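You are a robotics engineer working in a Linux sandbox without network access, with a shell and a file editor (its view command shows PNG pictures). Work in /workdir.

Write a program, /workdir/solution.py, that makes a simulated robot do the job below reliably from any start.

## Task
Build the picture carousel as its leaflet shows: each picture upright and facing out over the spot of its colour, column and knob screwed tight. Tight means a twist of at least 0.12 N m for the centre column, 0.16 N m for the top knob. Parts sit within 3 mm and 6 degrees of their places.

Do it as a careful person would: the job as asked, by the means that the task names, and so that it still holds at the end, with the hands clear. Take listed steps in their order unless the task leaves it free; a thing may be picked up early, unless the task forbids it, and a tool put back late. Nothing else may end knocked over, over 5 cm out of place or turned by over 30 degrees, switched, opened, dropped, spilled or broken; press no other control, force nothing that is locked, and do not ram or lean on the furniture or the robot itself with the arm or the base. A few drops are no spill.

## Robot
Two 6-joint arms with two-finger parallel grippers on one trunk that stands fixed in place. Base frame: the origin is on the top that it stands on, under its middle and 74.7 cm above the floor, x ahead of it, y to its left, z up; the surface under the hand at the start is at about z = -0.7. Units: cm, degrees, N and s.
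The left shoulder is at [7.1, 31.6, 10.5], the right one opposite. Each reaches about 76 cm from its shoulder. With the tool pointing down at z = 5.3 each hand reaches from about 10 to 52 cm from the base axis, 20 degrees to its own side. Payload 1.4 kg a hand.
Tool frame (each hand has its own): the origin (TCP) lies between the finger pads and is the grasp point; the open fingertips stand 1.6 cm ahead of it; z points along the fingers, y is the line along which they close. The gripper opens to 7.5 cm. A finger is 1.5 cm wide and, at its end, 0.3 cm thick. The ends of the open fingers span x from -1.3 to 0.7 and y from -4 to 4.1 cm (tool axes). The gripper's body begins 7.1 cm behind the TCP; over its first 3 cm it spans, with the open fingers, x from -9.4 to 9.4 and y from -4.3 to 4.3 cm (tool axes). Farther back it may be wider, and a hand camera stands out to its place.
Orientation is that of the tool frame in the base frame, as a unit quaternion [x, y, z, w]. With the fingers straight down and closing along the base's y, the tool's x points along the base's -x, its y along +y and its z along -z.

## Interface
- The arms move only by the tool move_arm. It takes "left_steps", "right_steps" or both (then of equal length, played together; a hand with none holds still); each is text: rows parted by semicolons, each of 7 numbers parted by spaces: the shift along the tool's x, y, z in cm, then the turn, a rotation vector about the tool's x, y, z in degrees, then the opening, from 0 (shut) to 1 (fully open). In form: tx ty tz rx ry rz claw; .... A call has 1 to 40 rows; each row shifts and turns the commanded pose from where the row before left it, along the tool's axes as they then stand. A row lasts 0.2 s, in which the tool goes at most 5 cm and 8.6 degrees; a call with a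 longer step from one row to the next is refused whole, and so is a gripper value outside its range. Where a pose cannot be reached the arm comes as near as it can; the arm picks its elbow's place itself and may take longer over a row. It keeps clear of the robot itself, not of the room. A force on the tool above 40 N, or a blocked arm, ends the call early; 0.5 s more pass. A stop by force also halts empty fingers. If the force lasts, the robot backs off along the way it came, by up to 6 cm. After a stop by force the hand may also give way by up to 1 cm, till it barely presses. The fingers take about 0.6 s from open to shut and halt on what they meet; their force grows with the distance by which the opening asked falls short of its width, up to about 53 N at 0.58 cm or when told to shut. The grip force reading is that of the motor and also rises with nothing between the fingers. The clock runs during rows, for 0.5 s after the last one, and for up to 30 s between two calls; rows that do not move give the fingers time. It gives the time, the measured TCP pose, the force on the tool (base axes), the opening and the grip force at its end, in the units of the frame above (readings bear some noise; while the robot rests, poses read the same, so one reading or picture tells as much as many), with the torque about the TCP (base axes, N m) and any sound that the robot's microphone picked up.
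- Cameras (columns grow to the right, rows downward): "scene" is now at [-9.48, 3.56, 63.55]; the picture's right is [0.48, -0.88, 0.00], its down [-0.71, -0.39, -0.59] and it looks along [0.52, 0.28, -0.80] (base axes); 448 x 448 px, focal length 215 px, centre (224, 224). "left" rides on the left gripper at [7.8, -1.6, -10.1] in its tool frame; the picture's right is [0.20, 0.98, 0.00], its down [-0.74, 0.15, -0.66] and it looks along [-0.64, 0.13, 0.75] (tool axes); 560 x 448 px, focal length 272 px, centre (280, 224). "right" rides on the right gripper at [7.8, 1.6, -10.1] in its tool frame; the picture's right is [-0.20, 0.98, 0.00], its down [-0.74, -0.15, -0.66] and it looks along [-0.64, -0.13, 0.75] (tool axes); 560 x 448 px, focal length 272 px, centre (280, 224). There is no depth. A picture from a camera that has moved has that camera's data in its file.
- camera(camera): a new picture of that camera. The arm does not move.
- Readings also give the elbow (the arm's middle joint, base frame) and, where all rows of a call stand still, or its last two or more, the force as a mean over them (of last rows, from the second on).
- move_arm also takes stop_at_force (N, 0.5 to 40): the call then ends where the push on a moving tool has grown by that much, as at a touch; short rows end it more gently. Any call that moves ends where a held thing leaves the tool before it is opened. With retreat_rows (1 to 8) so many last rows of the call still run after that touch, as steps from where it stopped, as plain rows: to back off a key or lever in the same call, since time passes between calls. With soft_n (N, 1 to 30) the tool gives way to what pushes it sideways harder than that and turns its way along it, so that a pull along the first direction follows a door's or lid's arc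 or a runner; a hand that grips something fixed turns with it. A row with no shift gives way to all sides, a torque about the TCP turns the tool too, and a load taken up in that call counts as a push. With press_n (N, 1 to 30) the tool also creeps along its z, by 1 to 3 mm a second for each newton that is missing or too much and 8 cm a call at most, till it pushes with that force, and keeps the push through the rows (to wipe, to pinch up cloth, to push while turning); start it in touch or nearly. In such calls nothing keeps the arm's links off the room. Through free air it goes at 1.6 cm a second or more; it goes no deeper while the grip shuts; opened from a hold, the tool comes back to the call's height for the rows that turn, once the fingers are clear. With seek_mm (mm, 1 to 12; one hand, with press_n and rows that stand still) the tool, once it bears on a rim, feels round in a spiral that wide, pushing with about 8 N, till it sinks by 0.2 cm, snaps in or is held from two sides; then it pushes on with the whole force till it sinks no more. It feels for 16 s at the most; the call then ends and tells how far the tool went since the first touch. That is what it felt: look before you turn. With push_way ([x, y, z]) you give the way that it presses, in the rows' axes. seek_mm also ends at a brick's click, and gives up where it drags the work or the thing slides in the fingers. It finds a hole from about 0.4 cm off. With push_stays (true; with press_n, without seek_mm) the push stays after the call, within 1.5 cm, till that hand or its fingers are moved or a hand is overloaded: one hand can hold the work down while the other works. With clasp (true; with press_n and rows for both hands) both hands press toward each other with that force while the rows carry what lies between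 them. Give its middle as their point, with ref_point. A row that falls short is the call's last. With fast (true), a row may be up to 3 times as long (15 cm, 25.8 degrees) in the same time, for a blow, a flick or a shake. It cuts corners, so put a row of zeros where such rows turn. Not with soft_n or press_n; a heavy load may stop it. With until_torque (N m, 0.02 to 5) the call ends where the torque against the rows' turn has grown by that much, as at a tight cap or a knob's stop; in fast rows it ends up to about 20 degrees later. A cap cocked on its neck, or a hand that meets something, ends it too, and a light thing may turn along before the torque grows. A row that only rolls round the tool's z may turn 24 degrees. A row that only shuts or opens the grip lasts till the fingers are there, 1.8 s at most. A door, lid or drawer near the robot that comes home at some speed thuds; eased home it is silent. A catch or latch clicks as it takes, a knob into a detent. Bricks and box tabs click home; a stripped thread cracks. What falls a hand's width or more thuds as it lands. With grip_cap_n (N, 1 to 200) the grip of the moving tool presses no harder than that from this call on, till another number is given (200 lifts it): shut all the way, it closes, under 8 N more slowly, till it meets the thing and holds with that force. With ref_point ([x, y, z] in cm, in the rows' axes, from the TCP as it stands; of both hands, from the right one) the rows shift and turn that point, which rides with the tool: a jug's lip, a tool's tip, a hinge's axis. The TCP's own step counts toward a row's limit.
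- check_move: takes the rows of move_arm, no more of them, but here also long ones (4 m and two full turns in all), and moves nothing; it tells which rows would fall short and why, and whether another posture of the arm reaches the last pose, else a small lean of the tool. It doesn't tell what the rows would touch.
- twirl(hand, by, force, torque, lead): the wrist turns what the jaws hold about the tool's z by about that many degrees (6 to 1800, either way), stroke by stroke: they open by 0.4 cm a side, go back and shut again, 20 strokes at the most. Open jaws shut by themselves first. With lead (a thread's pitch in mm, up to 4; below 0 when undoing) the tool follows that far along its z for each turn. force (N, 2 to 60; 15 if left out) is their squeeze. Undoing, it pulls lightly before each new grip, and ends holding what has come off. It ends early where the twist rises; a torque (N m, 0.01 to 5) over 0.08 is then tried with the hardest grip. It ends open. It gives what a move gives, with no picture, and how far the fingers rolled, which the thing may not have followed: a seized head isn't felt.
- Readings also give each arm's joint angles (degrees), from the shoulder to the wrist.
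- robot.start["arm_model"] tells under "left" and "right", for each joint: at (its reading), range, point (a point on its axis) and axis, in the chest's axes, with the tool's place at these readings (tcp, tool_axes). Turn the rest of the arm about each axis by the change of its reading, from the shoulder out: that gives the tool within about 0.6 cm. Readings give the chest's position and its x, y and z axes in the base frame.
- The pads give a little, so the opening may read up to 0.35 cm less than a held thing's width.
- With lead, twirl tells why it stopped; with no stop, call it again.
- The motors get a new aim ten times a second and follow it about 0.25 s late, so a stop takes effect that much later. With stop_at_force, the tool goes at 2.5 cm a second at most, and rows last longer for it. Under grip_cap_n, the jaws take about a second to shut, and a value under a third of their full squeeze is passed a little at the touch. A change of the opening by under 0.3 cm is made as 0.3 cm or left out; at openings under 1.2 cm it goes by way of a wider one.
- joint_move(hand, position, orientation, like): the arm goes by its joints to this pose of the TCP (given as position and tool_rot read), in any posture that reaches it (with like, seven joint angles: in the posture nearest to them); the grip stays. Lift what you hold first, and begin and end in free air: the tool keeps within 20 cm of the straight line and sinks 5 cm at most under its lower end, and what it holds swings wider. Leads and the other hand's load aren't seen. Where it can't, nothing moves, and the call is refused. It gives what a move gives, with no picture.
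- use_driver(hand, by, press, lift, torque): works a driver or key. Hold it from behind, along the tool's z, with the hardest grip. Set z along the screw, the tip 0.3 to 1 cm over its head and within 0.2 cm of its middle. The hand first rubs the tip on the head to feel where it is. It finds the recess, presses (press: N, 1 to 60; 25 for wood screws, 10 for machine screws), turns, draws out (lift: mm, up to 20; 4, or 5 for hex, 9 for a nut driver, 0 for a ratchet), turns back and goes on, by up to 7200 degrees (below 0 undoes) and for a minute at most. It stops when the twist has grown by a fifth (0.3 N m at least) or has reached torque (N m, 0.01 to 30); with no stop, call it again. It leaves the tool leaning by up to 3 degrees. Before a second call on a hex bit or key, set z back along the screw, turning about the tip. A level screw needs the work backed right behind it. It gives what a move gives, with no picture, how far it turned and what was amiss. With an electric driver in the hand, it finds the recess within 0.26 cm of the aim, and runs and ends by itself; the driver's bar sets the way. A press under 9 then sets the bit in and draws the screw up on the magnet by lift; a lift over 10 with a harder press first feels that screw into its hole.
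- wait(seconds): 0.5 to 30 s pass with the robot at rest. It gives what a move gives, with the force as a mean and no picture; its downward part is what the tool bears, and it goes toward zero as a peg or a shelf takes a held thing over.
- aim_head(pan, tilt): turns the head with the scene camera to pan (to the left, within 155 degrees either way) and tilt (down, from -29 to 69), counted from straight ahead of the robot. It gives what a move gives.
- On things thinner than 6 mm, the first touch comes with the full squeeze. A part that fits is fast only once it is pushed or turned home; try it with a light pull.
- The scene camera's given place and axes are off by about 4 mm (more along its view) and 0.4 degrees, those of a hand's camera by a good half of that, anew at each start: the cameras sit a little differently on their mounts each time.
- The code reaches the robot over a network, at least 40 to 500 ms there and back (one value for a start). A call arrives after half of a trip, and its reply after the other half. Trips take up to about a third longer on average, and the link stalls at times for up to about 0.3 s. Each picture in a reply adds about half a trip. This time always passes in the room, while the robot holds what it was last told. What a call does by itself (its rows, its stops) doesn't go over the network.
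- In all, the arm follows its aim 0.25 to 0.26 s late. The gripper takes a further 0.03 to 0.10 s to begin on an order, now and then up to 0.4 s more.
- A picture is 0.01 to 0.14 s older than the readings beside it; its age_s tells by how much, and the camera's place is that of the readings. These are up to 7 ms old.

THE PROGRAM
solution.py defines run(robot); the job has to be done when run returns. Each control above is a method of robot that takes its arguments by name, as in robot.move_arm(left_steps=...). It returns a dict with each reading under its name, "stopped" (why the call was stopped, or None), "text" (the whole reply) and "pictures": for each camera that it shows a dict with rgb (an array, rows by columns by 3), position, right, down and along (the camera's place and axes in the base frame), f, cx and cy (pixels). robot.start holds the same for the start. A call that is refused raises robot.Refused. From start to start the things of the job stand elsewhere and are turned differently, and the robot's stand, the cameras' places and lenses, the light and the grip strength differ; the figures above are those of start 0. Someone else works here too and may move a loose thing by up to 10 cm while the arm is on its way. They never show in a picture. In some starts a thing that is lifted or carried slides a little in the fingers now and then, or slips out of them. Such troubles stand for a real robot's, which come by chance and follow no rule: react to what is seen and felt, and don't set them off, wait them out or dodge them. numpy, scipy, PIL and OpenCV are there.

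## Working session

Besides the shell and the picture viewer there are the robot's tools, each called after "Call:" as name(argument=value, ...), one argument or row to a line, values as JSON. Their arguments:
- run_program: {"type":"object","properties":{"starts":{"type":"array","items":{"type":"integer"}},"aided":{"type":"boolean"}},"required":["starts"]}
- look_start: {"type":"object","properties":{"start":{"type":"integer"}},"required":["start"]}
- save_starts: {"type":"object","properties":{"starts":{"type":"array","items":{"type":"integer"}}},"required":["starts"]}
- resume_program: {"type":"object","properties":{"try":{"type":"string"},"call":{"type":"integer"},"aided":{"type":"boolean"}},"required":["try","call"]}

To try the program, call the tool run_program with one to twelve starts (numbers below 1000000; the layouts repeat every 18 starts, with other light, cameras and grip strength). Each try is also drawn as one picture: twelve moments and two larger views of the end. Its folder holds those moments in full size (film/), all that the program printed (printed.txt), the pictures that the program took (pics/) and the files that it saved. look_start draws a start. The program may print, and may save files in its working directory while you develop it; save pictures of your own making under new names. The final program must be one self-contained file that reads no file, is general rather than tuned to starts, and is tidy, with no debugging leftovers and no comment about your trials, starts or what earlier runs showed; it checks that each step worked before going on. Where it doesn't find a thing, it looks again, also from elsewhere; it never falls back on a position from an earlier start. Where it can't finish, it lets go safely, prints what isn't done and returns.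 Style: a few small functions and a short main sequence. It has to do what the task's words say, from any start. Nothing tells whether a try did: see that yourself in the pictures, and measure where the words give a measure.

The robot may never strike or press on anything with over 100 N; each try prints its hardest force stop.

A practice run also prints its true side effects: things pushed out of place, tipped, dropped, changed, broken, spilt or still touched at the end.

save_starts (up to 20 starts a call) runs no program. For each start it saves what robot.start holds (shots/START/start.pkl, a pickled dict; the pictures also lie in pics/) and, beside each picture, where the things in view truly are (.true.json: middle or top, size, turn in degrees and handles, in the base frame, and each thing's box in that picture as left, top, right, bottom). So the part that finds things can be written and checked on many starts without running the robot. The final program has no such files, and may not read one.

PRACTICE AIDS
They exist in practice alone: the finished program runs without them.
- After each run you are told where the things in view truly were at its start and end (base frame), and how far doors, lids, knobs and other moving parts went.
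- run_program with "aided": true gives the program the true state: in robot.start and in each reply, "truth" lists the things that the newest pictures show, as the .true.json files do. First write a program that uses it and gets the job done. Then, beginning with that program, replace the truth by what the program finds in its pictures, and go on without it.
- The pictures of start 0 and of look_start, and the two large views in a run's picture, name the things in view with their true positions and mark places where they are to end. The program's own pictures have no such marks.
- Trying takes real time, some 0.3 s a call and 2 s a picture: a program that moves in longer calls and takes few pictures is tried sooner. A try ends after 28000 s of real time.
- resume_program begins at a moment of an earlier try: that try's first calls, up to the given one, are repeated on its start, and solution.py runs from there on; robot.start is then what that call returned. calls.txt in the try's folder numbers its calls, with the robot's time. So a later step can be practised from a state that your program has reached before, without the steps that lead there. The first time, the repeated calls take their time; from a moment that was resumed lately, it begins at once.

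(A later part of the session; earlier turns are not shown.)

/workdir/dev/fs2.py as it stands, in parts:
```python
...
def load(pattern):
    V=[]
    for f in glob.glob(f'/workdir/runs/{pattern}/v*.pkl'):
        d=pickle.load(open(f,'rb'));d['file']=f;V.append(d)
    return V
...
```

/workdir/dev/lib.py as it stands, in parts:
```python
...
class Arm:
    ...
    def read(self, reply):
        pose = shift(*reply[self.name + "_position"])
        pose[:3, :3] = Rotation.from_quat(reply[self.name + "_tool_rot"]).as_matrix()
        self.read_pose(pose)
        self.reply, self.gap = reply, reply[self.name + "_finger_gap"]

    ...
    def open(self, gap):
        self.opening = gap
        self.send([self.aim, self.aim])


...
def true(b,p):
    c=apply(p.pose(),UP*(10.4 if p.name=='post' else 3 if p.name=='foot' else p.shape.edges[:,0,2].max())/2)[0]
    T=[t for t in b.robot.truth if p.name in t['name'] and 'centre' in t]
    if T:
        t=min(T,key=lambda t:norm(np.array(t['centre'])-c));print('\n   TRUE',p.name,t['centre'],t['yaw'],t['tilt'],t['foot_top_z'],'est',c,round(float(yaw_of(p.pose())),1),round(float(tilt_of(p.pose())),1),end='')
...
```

Call:
run_program(
  starts=[10,7],
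  aided=true,
)

```text
start 10: the program ran to its end; ended at 281 s after 151 calls; force stops 0; side effects: none; picture: runs/020_start10/film.png
truly, at the start (base frame, cm): carousel foot middle [19.8, -3.1, 0.8], turned -66.0 degrees; nylon glide middle [45.4, -14.7, 0.3], turned 86.0 degrees; nylon glide middle [45.1, -18.3, 0.3], turned 86.0 degrees; nylon glide middle [44.9, -21.9, 0.3], turned 86.0 degrees; turntable middle [29.0, 19.2, 1.6], turned 13.0 degrees; grooved post middle [44.7, 22.1, 5.1], turned -60.0 degrees; grooved post middle [44.6, 17.3, 5.1], turned -60.0 degrees; grooved post middle [44.6, 12.5, 5.1], turned -60.0 degrees; grooved post middle [49.5, 22.0, 5.1], turned -60.0 degrees; grooved post middle [49.4, 17.2, 5.1], turned -60.0 degrees; grooved post middle [49.4, 12.4, 5.1], turned -60.0 degrees; small red picture middle [31.2, -27.0, 4.0], turned -90.0 degrees; small yellow picture middle [25.1, -18.2, 4.0], turned -90.0 degrees; small green picture middle [37.5, -18.3, 4.0], turned -90.0 degrees; small blue picture middle [25.0, -27.0, 4.0], turned -90.0 degrees; small orange picture middle [37.4, -27.1, 4.0], turned -90.0 degrees
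truly, at the end (base frame, cm): carousel foot middle [19.8, -3.1, 0.8], turned -66.0 degrees; turntable middle [19.8, -3.1, 3.9], turned -67.0 degrees; grooved post middle [49.4, 12.4, 5.1], turned -60.0 degrees; small red picture middle [31.2, -27.0, 4.0], turned -90.0 degrees; small yellow picture middle [25.1, -18.2, 4.0], turned -90.0 degrees; small green picture middle [37.5, -18.3, 4.0], turned -90.0 degrees; small blue picture middle [25.0, -27.0, 4.0], turned -90.0 degrees; small orange picture middle [37.4, -27.1, 4.0], turned -90.0 degrees; small purple picture middle [31.3, -18.2, 4.0], turned -90.0 degrees; brass collar middle [44.6, -25.7, 0.2], turned 86.0 degrees; top knob middle [44.3, -30.0, 0.7], turned -94.0 degrees; fittings tray middle [44.8, -22.5, -0.1], turned -94.0 degrees; red wedge middle [29.6, -39.1, 0.8], turned 0.0 degrees; red wedge middle [40.6, -39.2, 0.8], turned 0.0 degrees; carousel leaflet middle [63.8, -2.9, 12.6], turned -90.0 degrees

start 7: the program ran to its end; ended at 168 s after 91 calls; force stops 0; side effects: none; picture: runs/020_start7/film.png
truly, at the start (base frame, cm): carousel foot middle [23.2, -2.4, 1.0], turned 8.0 degrees; nylon glide middle [41.3, -10.5, 0.4], turned 81.0 degrees; nylon glide middle [40.7, -14.0, 0.4], turned 81.0 degrees; nylon glide middle [40.1, -17.6, 0.4], turned 81.0 degrees; turntable middle [24.8, 19.0, 1.7], turned 146.0 degrees; grooved post middle [44.7, 20.0, 5.3], turned -67.0 degrees; grooved post middle [44.2, 15.2, 5.3], turned -67.0 degrees; grooved post middle [43.6, 10.4, 5.3], turned -67.0 degrees; grooved post middle [49.5, 19.4, 5.3], turned -67.0 degrees; grooved post middle [49.0, 14.6, 5.3], turned -67.0 degrees; grooved post middle [48.4, 9.9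, 5.3], turned -67.0 degrees; small red picture middle [26.1, -27.4, 4.2], turned -97.0 degrees; small yellow picture middle [20.9, -17.9, 4.2], turned -97.0 degrees; small green picture middle [33.2, -19.4, 4.2], turned -97.0 degrees; small blue picture middle [19.9, -26.7, 4.2], turned -97.0 degrees; small orange picture middle [32.2, -28.1, 4.2], turned -97.0 degrees
truly, at the end (base frame, cm): carousel foot middle [23.2, -2.4, 1.0], turned 8.0 degrees; nylon glide middle [27.1, -4.0, 1.2], turned 85.0 degrees; nylon glide middle [22.6, 1.7, 1.2], turned 130.0 degrees; nylon glide middle [40.1, -17.6, 0.4], turned 81.0 degrees; turntable middle [24.8, 19.0, 1.7], turned 146.0 degrees; grooved post middle [44.7, 20.0, 5.3], turned -67.0 degrees; grooved post middle [44.2, 15.2, 5.3], turned -67.0 degrees; grooved post middle [43.6, 10.4, 5.3], turned -67.0 degrees; grooved post middle [49.5, 19.4, 5.3], turned -67.0 degrees; grooved post middle [49.0, 14.6, 5.3], turned -67.0 degrees; grooved post middle [48.4, 9.9, 5.3], turned -67.0 degrees; small red picture middle [26.1, -27.4, 4.2], turned -97.0 degrees; small yellow picture middle [20.9, -17.9, 4.2], turned -97.0 degrees; small green picture middle [33.2, -19.4, 4.2], turned -97.0 degrees; small blue picture middle [19.9, -26.7, 4.2], turned -97.0 degrees; small orange picture middle [32.2, -28.1, 4.2], turned -97.0 degrees
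```

```bash
cd /workdir; for d in $(ls runs | tail -2); do echo; echo == $d; sed  '/SAVE glides/,$d' runs/$d/out.txt | grep -oE "pad h.*|dip.*|Trouble.*|MOVED.*"; sed -n '/SAVE glides/,$p' runs/$d/out.txt; done
```

```text
== 020_start10
pad h 0.73 part at [-0.17 -0.09] gap 1.24
dip [-0.14  0.01  0.58 -1.38  1.    0.05] F [-1.2, -1.3, 4.4] lag [0.1 1.9 0.2 0.9 0.4 0.3]
pad h 0.81 part at [-0.04 -0.  ] gap 1.24
dip [-0.07 -0.06  0.41  0.6  -0.36 -0.36] F [0.4, -0.7, 5.8] lag [0.2 1.4 0.4 1.1 0.4 0.2]
pad h 0.91 part at [-0.03 -0.06] gap 1.24
dip [-0.12 -0.15  0.37 -0.57  0.12  0.39] F [-0.8, 0.9, 0.9] lag [-0.   1.4  0.2  0.7  0.7  0.2]
SAVE glides call 119 t 218.6

PLAN turntable t=218.6 call=119 (0.01, 'left', 'pitch', 10, [24.0, 2.0, 124.0, 46.0, 88.0, -6.0], 21)
  #39 turntable 0.84  [miss 3.5 J15] [miss 0.4 J6]
  #40 turntable 0.82  [miss 0.7 J45]
  #41 turntable 0.73   pad h 2.67 part at [-0.04  0.11] gap 2.72
  #42 turntable 0.72 
  #43 turntable 0.53 , foot 0.58  [miss 5.7 J136] [miss 2.6 J146] [miss 1.6 J46] [miss 1.7 J156] [miss 0.3 J6]
  #44 turntable 0.71 
  #45 turntable 0.47 , foot 0.50  [miss 0.2 J6]
   TRUE turntable [19.8, -3.2, 5.2] -22.0 1 [2.8, 7.7] est [19.83 -3.22  5.93] -22.3 0.8
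   TRUE foot [19.8, -3.1, 0.8] -66.0 0 [-0.7, 2.3] est [19.79 -3.11  1.49] 24.5 0.1
   hover [ 0.09 -0.11  1.41 -0.6  -0.49 -1.89] F [0.4, 0.4, -0.7] lag [0.4 0.1 0.6 0.7 0.8 0.8]
   dip [-0.02  0.02  0.08  0.96  0.74 -1.78] F [0.1, 1.2, 2.7] lag [0.3 0.9 0.6 0.9 0.5 0.6]
   shake [-0.03 -0.01  0.08  0.78  0.79 -1.71] F [0.2, 0.6, 2.5] lag [0.3 1.  0.6 0.1 0.2 0. ]
   press [-0.09 -0.03  0.02  1.11  0.85 -1.87] F [0.3, -0.7, 6.1] lag [-0.   1.2  1.2 -0.3 -0.1 -0. ]
  #46 foot 0.96 
   TRUE turntable [19.8, -3.1, 3.9] -22.0 0 [1.6, 6.2] est [19.71 -3.16  4.54] -22.3 1.4
   TRUE foot [19.8, -3.1, 0.8] -66.0 0 [-0.7, 2.3] est [19.8  -3.12  1.49] 24.5 0.1
SAVE tt call 143 t 270.4

   twist [  0.04   0.03   0.01   1.12   0.67 -15.52] F [1.1, 1.7, 4.7] lag [ 0.5  1.   0.9  0.9 -0.6 -1.6][-0.18, -0.01, 0.11]

   twist [ -0.03   0.04   0.04   1.29   0.49 -30.59] F [1.8, -2.4, 2.0] lag [ 0.6 -0.6  0.8  1.  -0.7 -1.7][-0.1, -0.01, 0.14]

   twist [ -0.01   0.03   0.01   1.36   0.46 -46.11] F [1.9, -2.1, 2.9] lag [ 0.6 -0.7  0.9  0.9 -0.5 -1.1][-0.12, 0.0, 0.11]

  #47 turntable 0.66 
   TRUE turntable [19.8, -3.1, 3.9] -67.0 0 [1.6, 6.2] est [19.8  -3.13  4.52] -66.7 1.2
   TRUE foot [19.8, -3.1, 0.8] -66.0 0 [-0.7, 2.3] est [19.79 -3.12  1.49] 24.5 0.1
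  #48 foot 0.80 
   TRUE turntable [19.8, -3.1, 3.9] -67.0 0 [1.6, 6.1] est [19.77 -3.15  4.52] -66.8 0.1
SAVE tt2 call 151 t 280.9

PLAN column t=280.9 call=151 NoneTraceback (most recent call last):
  File "solution.py", line 1102, in run
    try:f(robot)
        ~^^^^^^^
  File "solution.py", line 1141, in run
    arm,seat=bring(b,b.column,t,shift(0,0,4.0)@spin,.5,[.12,.12,1,2,2,20])
             ~~~~~^^^^^^^^^^^^^^^^^^^^^^^^^^^^^^^^^^^^^^^^^^^^^^^^^^^^^^^^
  File "solution.py", line 1108, in bring
    _,arm,grasp,i=plan(b,p,base.pose()@seats,depth)
    ^^^^^^^^^^^^^
TypeError: cannot unpack non-iterable NoneType object


== 020_start7
pad h 0.79 part at [-0.06  0.09] gap 1.22
dip [-0.1   0.03  0.44 -0.06  0.66 -3.06] F [-0.9, -3.1, 7.2] lag [ 0.3  1.8  0.4 -0.2  0.3  0.5]
pad h 0.85 part at [-0.24  0.07] gap 1.25
dip [-0.13 -0.06  0.37  0.54  0.17 -0.75] F [1.1, -0.4, 2.6] lag [ 0.4  1.5  0.5  0.9 -0.1  0.7]
Trouble(f"the {part.name} is not where it was")
Trouble: the glide is not where it was
```

```bash
cd /workdir/dev; grep -B1 -A1 "NO" ../runs/020_start7/out.txt | tail -3 | cut -c1-200; python3 - <<'E'
from lib import *
import json,glob
for f in glob.glob('../shots/10/pics/*scene.true.json'):
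    print([t for t in json.load(open(f))['things'] if 'centre' not in t][:3])
f=sorted(glob.glob('../runs/020_start10/pics/*scene.png'))[-1];print(f,open(f[:-3]+'json').read())
a=cv2.resize(cv2.imread(f)[40:260,:],None,fx=3,fy=3,interpolation=cv2.INTER_CUBIC)
n=max(int(x.split('/o')[-1][:-4]) for x in glob.glob('../runs/020_start7/o*.jpg'))
b=cv2.resize(cv2.imread(f'../runs/020_start7/o{n}.jpg'),(600,480))
cv2.imwrite('../v/m.png',np.hstack([a,np.pad(b,((0,180),(0,0),(0,0)))]))
E
```

```text
  #31 tray 0.71 , glide 0.76  [miss 0.6 J46]
  #32 tray 0.67 , glide 0.00 NO , glide 0.00 NO   File "solution.py", line 1130, in run
    arm,seat=bring(b,g,b.foot,shift(*c,1.2)@spin,.8,[.12,.12,1,3,3,20])
[]
../runs/020_start10/pics/010_scene.png {"position": [-8.94, 1.33, 63.24], "right": [0.1851, -0.9827, 0.0], "down": [-0.8145, -0.1534, -0.5595], "along": [0.5498, 0.1036, -0.8288], "f": 217.5, "cx": 224.0, "cy": 224.0, "age_s": 0.095}
```

View /workdir/v/m.png

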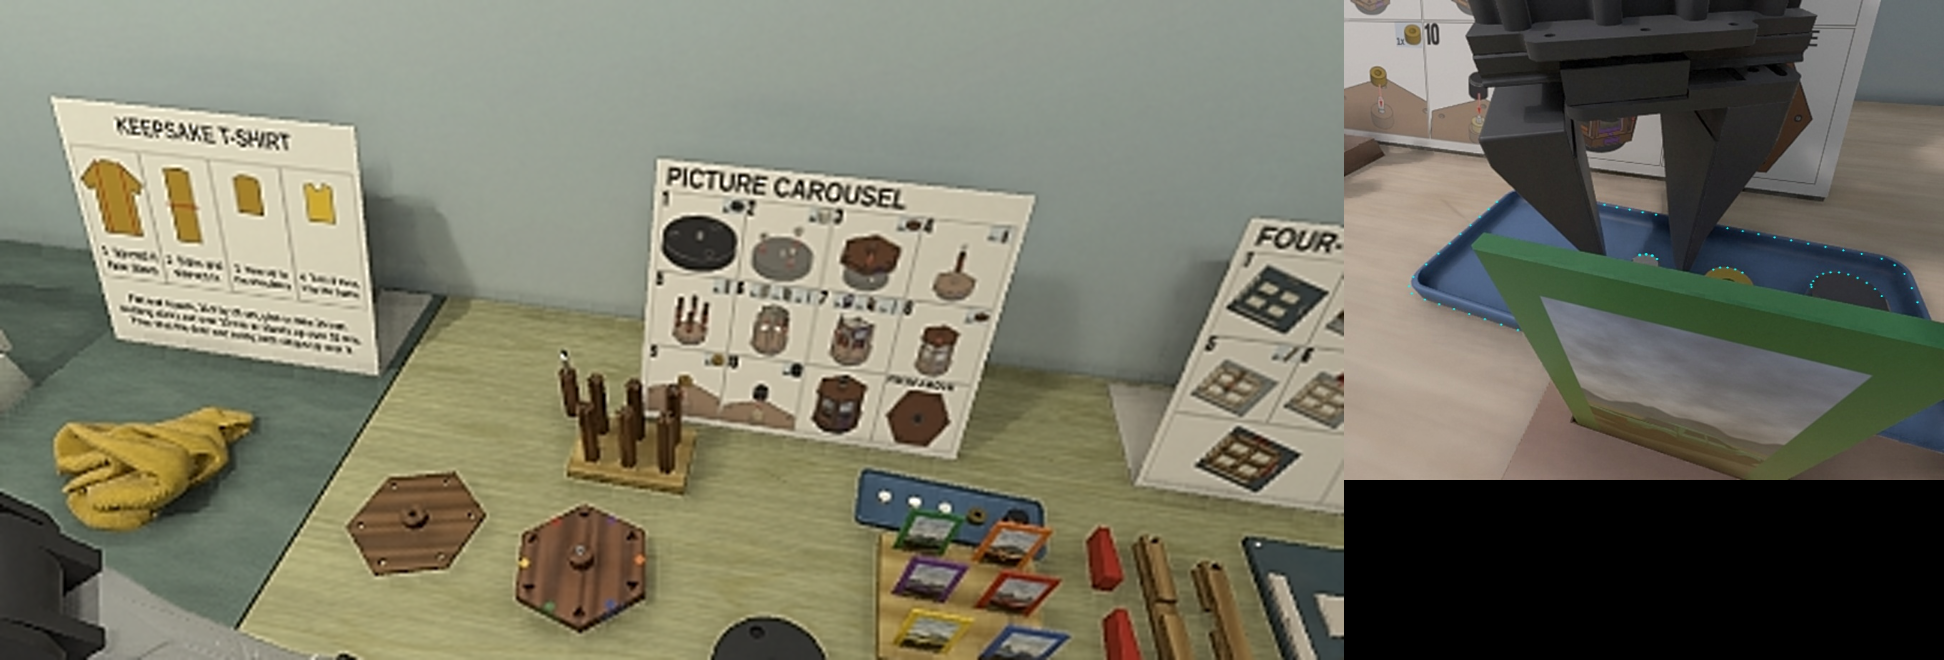

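```bash
cd /workdir && wc -l src/*.py dev/e9.py dev/dbg0.py && cat src/a_math.py src/b_shape.py src/c_parts.py
```

```text
  118 src/a_math.py
   53 src/b_shape.py
   33 src/c_parts.py
  228 src/d_see.py
  164 src/e_arm.py
  221 src/f_cell.py
  198 src/g_hand.py
   36 dev/e9.py
   91 dev/dbg0.py
 1142 total
"""Builds the picture carousel with two arms.

All parts are known shapes whose edges are fitted in the pictures. One Kalman filter holds their
poses together with the errors of the arms and cameras. Lengths are in cm, angles in degrees, and
z = 0 is the table top.
"""
import cv2
import numpy as np
from numpy.linalg import inv, norm
from scipy.optimize import linear_sum_assignment
from scipy.spatial import ConvexHull
from scipy.spatial.transform import Rotation


class Trouble(Exception):
    """A step did not work out."""


# ---------------------------------------------------------------- poses

def rot(axis, degrees):
    angle = np.radians(degrees)
    i, j = {"x": (1, 2), "y": (2, 0), "z": (0, 1)}[axis]
    pose = np.zeros(np.shape(angle) + (4, 4)) + np.eye(4)
    pose[..., i, i] = pose[..., j, j] = np.cos(angle)
    pose[..., j, i], pose[..., i, j] = np.sin(angle), -np.sin(angle)
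    return pose


def shift(x=0.0, y=0.0, z=0.0):
    place = np.stack(np.broadcast_arrays(x, y, z), -1)
    pose = np.zeros(place.shape[:-1] + (4, 4)) + np.eye(4)
    pose[..., :3, 3] = place
    return pose


def to_pose(twist):
    pose = shift(*twist[:3])
    pose[:3, :3] = Rotation.from_rotvec(twist[3:], degrees=True).as_matrix()
    return pose


def to_twist(pose):
    return np.r_[pose[:3, 3], Rotation.from_matrix(pose[:3, :3]).as_rotvec(degrees=True)]


def adjoint(pose):
    """Carries a small twist from the frame at `pose` to the frame that `pose` is given in."""
    turn = pose[:3, :3]
    return np.block([[turn, np.radians(np.cross(pose[:3, 3], turn.T).T)], [np.zeros((3, 3)), turn]])


def apply(pose, points):
    return points @ np.swapaxes(pose[..., :3, :3], -1, -2) + pose[..., None, :3, 3]


def yaw_of(pose):
    return np.degrees(np.arctan2(pose[..., 1, 0], pose[..., 0, 0]))


def tilt_of(pose):
    return np.degrees(np.arccos(np.clip(pose[..., 2, 2], -1, 1)))


def wrap(angle, period=360):
    return (angle + period / 2) % period - period / 2


def unit(vectors):
    return vectors / (norm(vectors, axis=-1, keepdims=True) + 1e-12)


# ---------------------------------------------------------------- arm kinematics, from the arm's own base

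TOOL = shift(16.63, 0, -4.4) @ rot("y", 90)
LINK_MASSES = [(0, (0, 0, 0)), (1.4, (0, 0, 13)), (1.0, (12, 0, 5)), (0.45, (5, 0, 2)), (0.4, (1, 0, 0)), (0.7, (6, 0, -4))]


def links(side, q):
    """The frame and the axis of each joint."""
    chain = [((0, 0, 10.5), "z", -side, 0), ((2, 0, 0), "y", 1, 0), ((0, 0, 26.4), "y", 1, 90),
             ((24.5, 0, 6), "y", 1, 0), ((7.4, 0, 0), "z", side, 90), ((0, 0, 0), "x", -side, 0)]
    frame, result = np.eye(4), []
    for j, (offset, axis, sign, zero) in enumerate(chain):
        frame = frame @ shift(*offset) @ rot(axis, sign * (q[..., j] - zero))
        result.append((frame, sign * frame[..., :3, "xyz".index(axis)]))
    return result


def forward(side, q):
    return links(side, q)[-1][0] @ TOOL


def inverse(side, pose):
    """Joint angles for a tool pose; where it is out of reach the elbow comes out straight."""
    wrist = pose @ inv(TOOL)
    x, y, z = np.moveaxis(wrist[..., :3, 3], -1, 0)
    heading = np.arctan2(y, x)
    turn = rot("z", -np.degrees(heading)) @ wrist
    pitch = np.arctan2(-turn[..., 2, 0], turn[..., 0, 0])
    out, up = np.hypot(x, y) - 2 - 7.4 * np.cos(pitch), z - 10.5 + 7.4 * np.sin(pitch)
    upper, fore = 26.4, np.hypot(24.5, 6)
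    bend = np.arccos(np.clip((out ** 2 + up ** 2 - upper ** 2 - fore ** 2) / (2 * upper * fore), -1, 1))
    shoulder = np.arctan2(out, up) - np.arctan2(fore * np.sin(bend), upper + fore * np.cos(bend))
    elbow = bend + np.arctan2(6, 24.5)
    swing = np.pi / 2 + side * np.arcsin(np.clip(turn[..., 1, 0], -1, 1))
    roll = side * np.arctan2(turn[..., 1, 2], turn[..., 1, 1])
    return np.degrees(np.stack([-side * heading, shoulder, elbow, pitch + np.pi / 2 - shoulder - elbow, swing, roll], -1))


def gravity_torques(side, q):
    mass, moment, torques = 0, 0, []
    for (frame, axis), (kilos, centre) in zip(links(side, q)[::-1], LINK_MASSES[::-1]):
        mass, moment = mass + kilos, moment + kilos * (frame @ [*centre, 1])[..., :3]
        torques.append((np.cross(moment - mass * frame[..., :3, 3], [0, 0, -0.0981]) * axis).sum(-1))
    return np.stack(torques[::-1], -1)


# ---------------------------------------------------------------- shapes

def ring(count, radius, phase=0.0, centre=(0, 0)):
    angle = np.radians(phase + np.arange(count) * 360 / count)
    return np.c_[np.cos(angle), np.sin(angle)] * radius + centre


def oblong(length, width):
    return np.array([[1, 1], [-1, 1], [-1, -1], [1, -1]]) * [length / 2, width / 2]


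def at_height(outline, z):
    return np.c_[outline, np.full(len(outline), z)]


def solid(corners):
    """The planes of a convex body, always sixteen of them."""
    planes = ConvexHull(corners).equations
    return np.resize(planes[np.unique(planes.round(4) + 0.0, axis=0, return_index=True)[1]], (16, 4))


class Shape:
    """Convex solids, and samples of their edges: point, direction and the normals of both faces."""

    def __init__(self, period, step=0.5):
        self.period, self.step = period, step
        self.edges, self.solids = np.zeros((0, 4, 3)), np.zeros((0, 16, 4))

    def line(self, a, b, one, other):
        count = max(1, int(norm(b - a) / self.step))
        samples = [[a + (b - a) * (i + 0.7) / (count + 0.4), unit(b - a), one, other] for i in range(count)]
        self.edges = np.concatenate([self.edges, samples])

    def marks(self, outlines, z):
        for outline in outlines:
            corners = at_height(outline, z)
            for a, b in zip(corners, np.roll(corners, -1, 0)):
                self.line(a, b, UP, UP)
        return self

    def prism(self, outline, bottom, top):
        corners, rise = at_height(outline, bottom), UP * (top - bottom)
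        normals = unit(np.cross(np.roll(corners, -1, 0) - corners, UP))
        for a, b, normal, before in zip(corners, np.roll(corners, -1, 0), normals, np.roll(normals, 1, 0)):
            self.line(a, b, normal, -UP)
            self.line(a + rise, b + rise, normal, UP)
            self.line(a, a + rise, normal, before)
        coarse = corners[::-(-len(corners) // 14)]
        self.solids = np.concatenate([self.solids, [solid(np.r_[coarse, coarse + rise])]])
        return self


UP = np.array([0.0, 0.0, 1.0])
COLOURS = {"red": 0, "yellow": 50, "green": 125, "blue": 220, "orange": 25, "purple": 278}  # hues, in the spots' order
SOCKETS, SPOTS, POCKETS = ring(6, 6.6), ring(6, 6.57, 30), ring(3, 4.2)

FOOT = Shape(120).prism(ring(48, 5.99), 0, 2.0).prism(ring(10, 0.4), 2.0, 2.9).marks([ring(14, 0.77, 0, c) for c in POCKETS], 2.0)
GLIDE = Shape(0).prism(ring(14, 0.7), 0.05, 1.06)
TURNTABLE = (Shape(60).prism(ring(6, 8.3), 0, 1.75).prism(ring(24, 1.39), 1.75, 3.5).prism(ring(10, 0.33), 3.5, 4.45)
             .marks([ring(3, 0.92, 180 + 60 * k, c) for k, c in enumerate(SOCKETS)] + [ring(10, 0.53, 0, c) for c in SPOTS], 1.75))
COLUMN = Shape(45, 0.4).prism(ring(8, 1.18, 22.5), 0, 6.8).prism(ring(10, 0.33), 6.8, 10.4)
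POST = Shape(120).prism(ring(6, 1.09, 30), 0.8, 9.4)
for face in at_height(ring(3, 1), 0):
    for lip in (0.95 * face + 0.2 * np.cross(UP, face), 0.95 * face - 0.2 * np.cross(UP, face)):
        POST.line(lip + 1.1 * UP, lip + 8.8 * UP, face, face)
PICTURE = Shape(360).prism(oblong(5.6, 0.3), 0, 8.6)  # it faces along its -y
ROOF = (Shape(60).prism(ring(6, 8.3), 0, 0.6).prism(ring(24, 1.48), 0.6, 1.8)
        .marks([ring(10, 0.39, 0, c) for c in SOCKETS], 0.6).marks([ring(10, 0.42)], 1.8))
COLLAR = Shape(0).prism(ring(20, 1.1), 0, 0.9).marks([ring(10, 0.45)], 0.9)
KNOB = Shape(0).prism(ring(24, 1.28), 0, 1.85)
POST_RACK = Shape(180, 0.8).prism(oblong(10, 15), 0, 1.4)
PICTURE_RACK = Shape(180, 0.8).prism(oblong(16, 17), 0, 1.6)
TRAY = Shape(180, 0.8).marks([np.concatenate([ring(12, 1.1, 90 * k, c)[:4] for k, c in enumerate(oblong(6.4, 19.7))])], 0.85)

OPEN_FINGERS = Shape(0, 0.2)  # their outline, in the tool's frame
for mirror in ([1, 1, 1], [1, -1, 1]):
    corners = np.array([(0.63, 5.89, -4.3), (0.67, 4.53, -1.17), (0.68, 4.03, 1.54), (0.68, 3.75, 1.54), (-0.55, 3.8, 1.62),
                        (-3.93, 3.64, -3.63)]) * mirror
    for a, b in zip(corners, corners[1:]):
        OPEN_FINGERS.line(a, b, -UP, -UP)
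FINGER = np.array([solid([(x, y, z) for z, xs, ys in sections for x in xs for y in ys]) for sections in (
    [(1.7, (-0.6, 0.8), (-0.08, 0.4)), (-1.3, (-2.7, 0.9), (0.0, 0.85))],
    [(-1.3, (-2.7, 0.9), (0.0, 0.9)), (-7.0, (-8.5, 1.3), (0.2, 3.3))])])
PALM = np.array([solid([(x, y, z) for x in (-9.4, 0.6) for y in (-6, 6) for z in (-6.3, -25)])])
```

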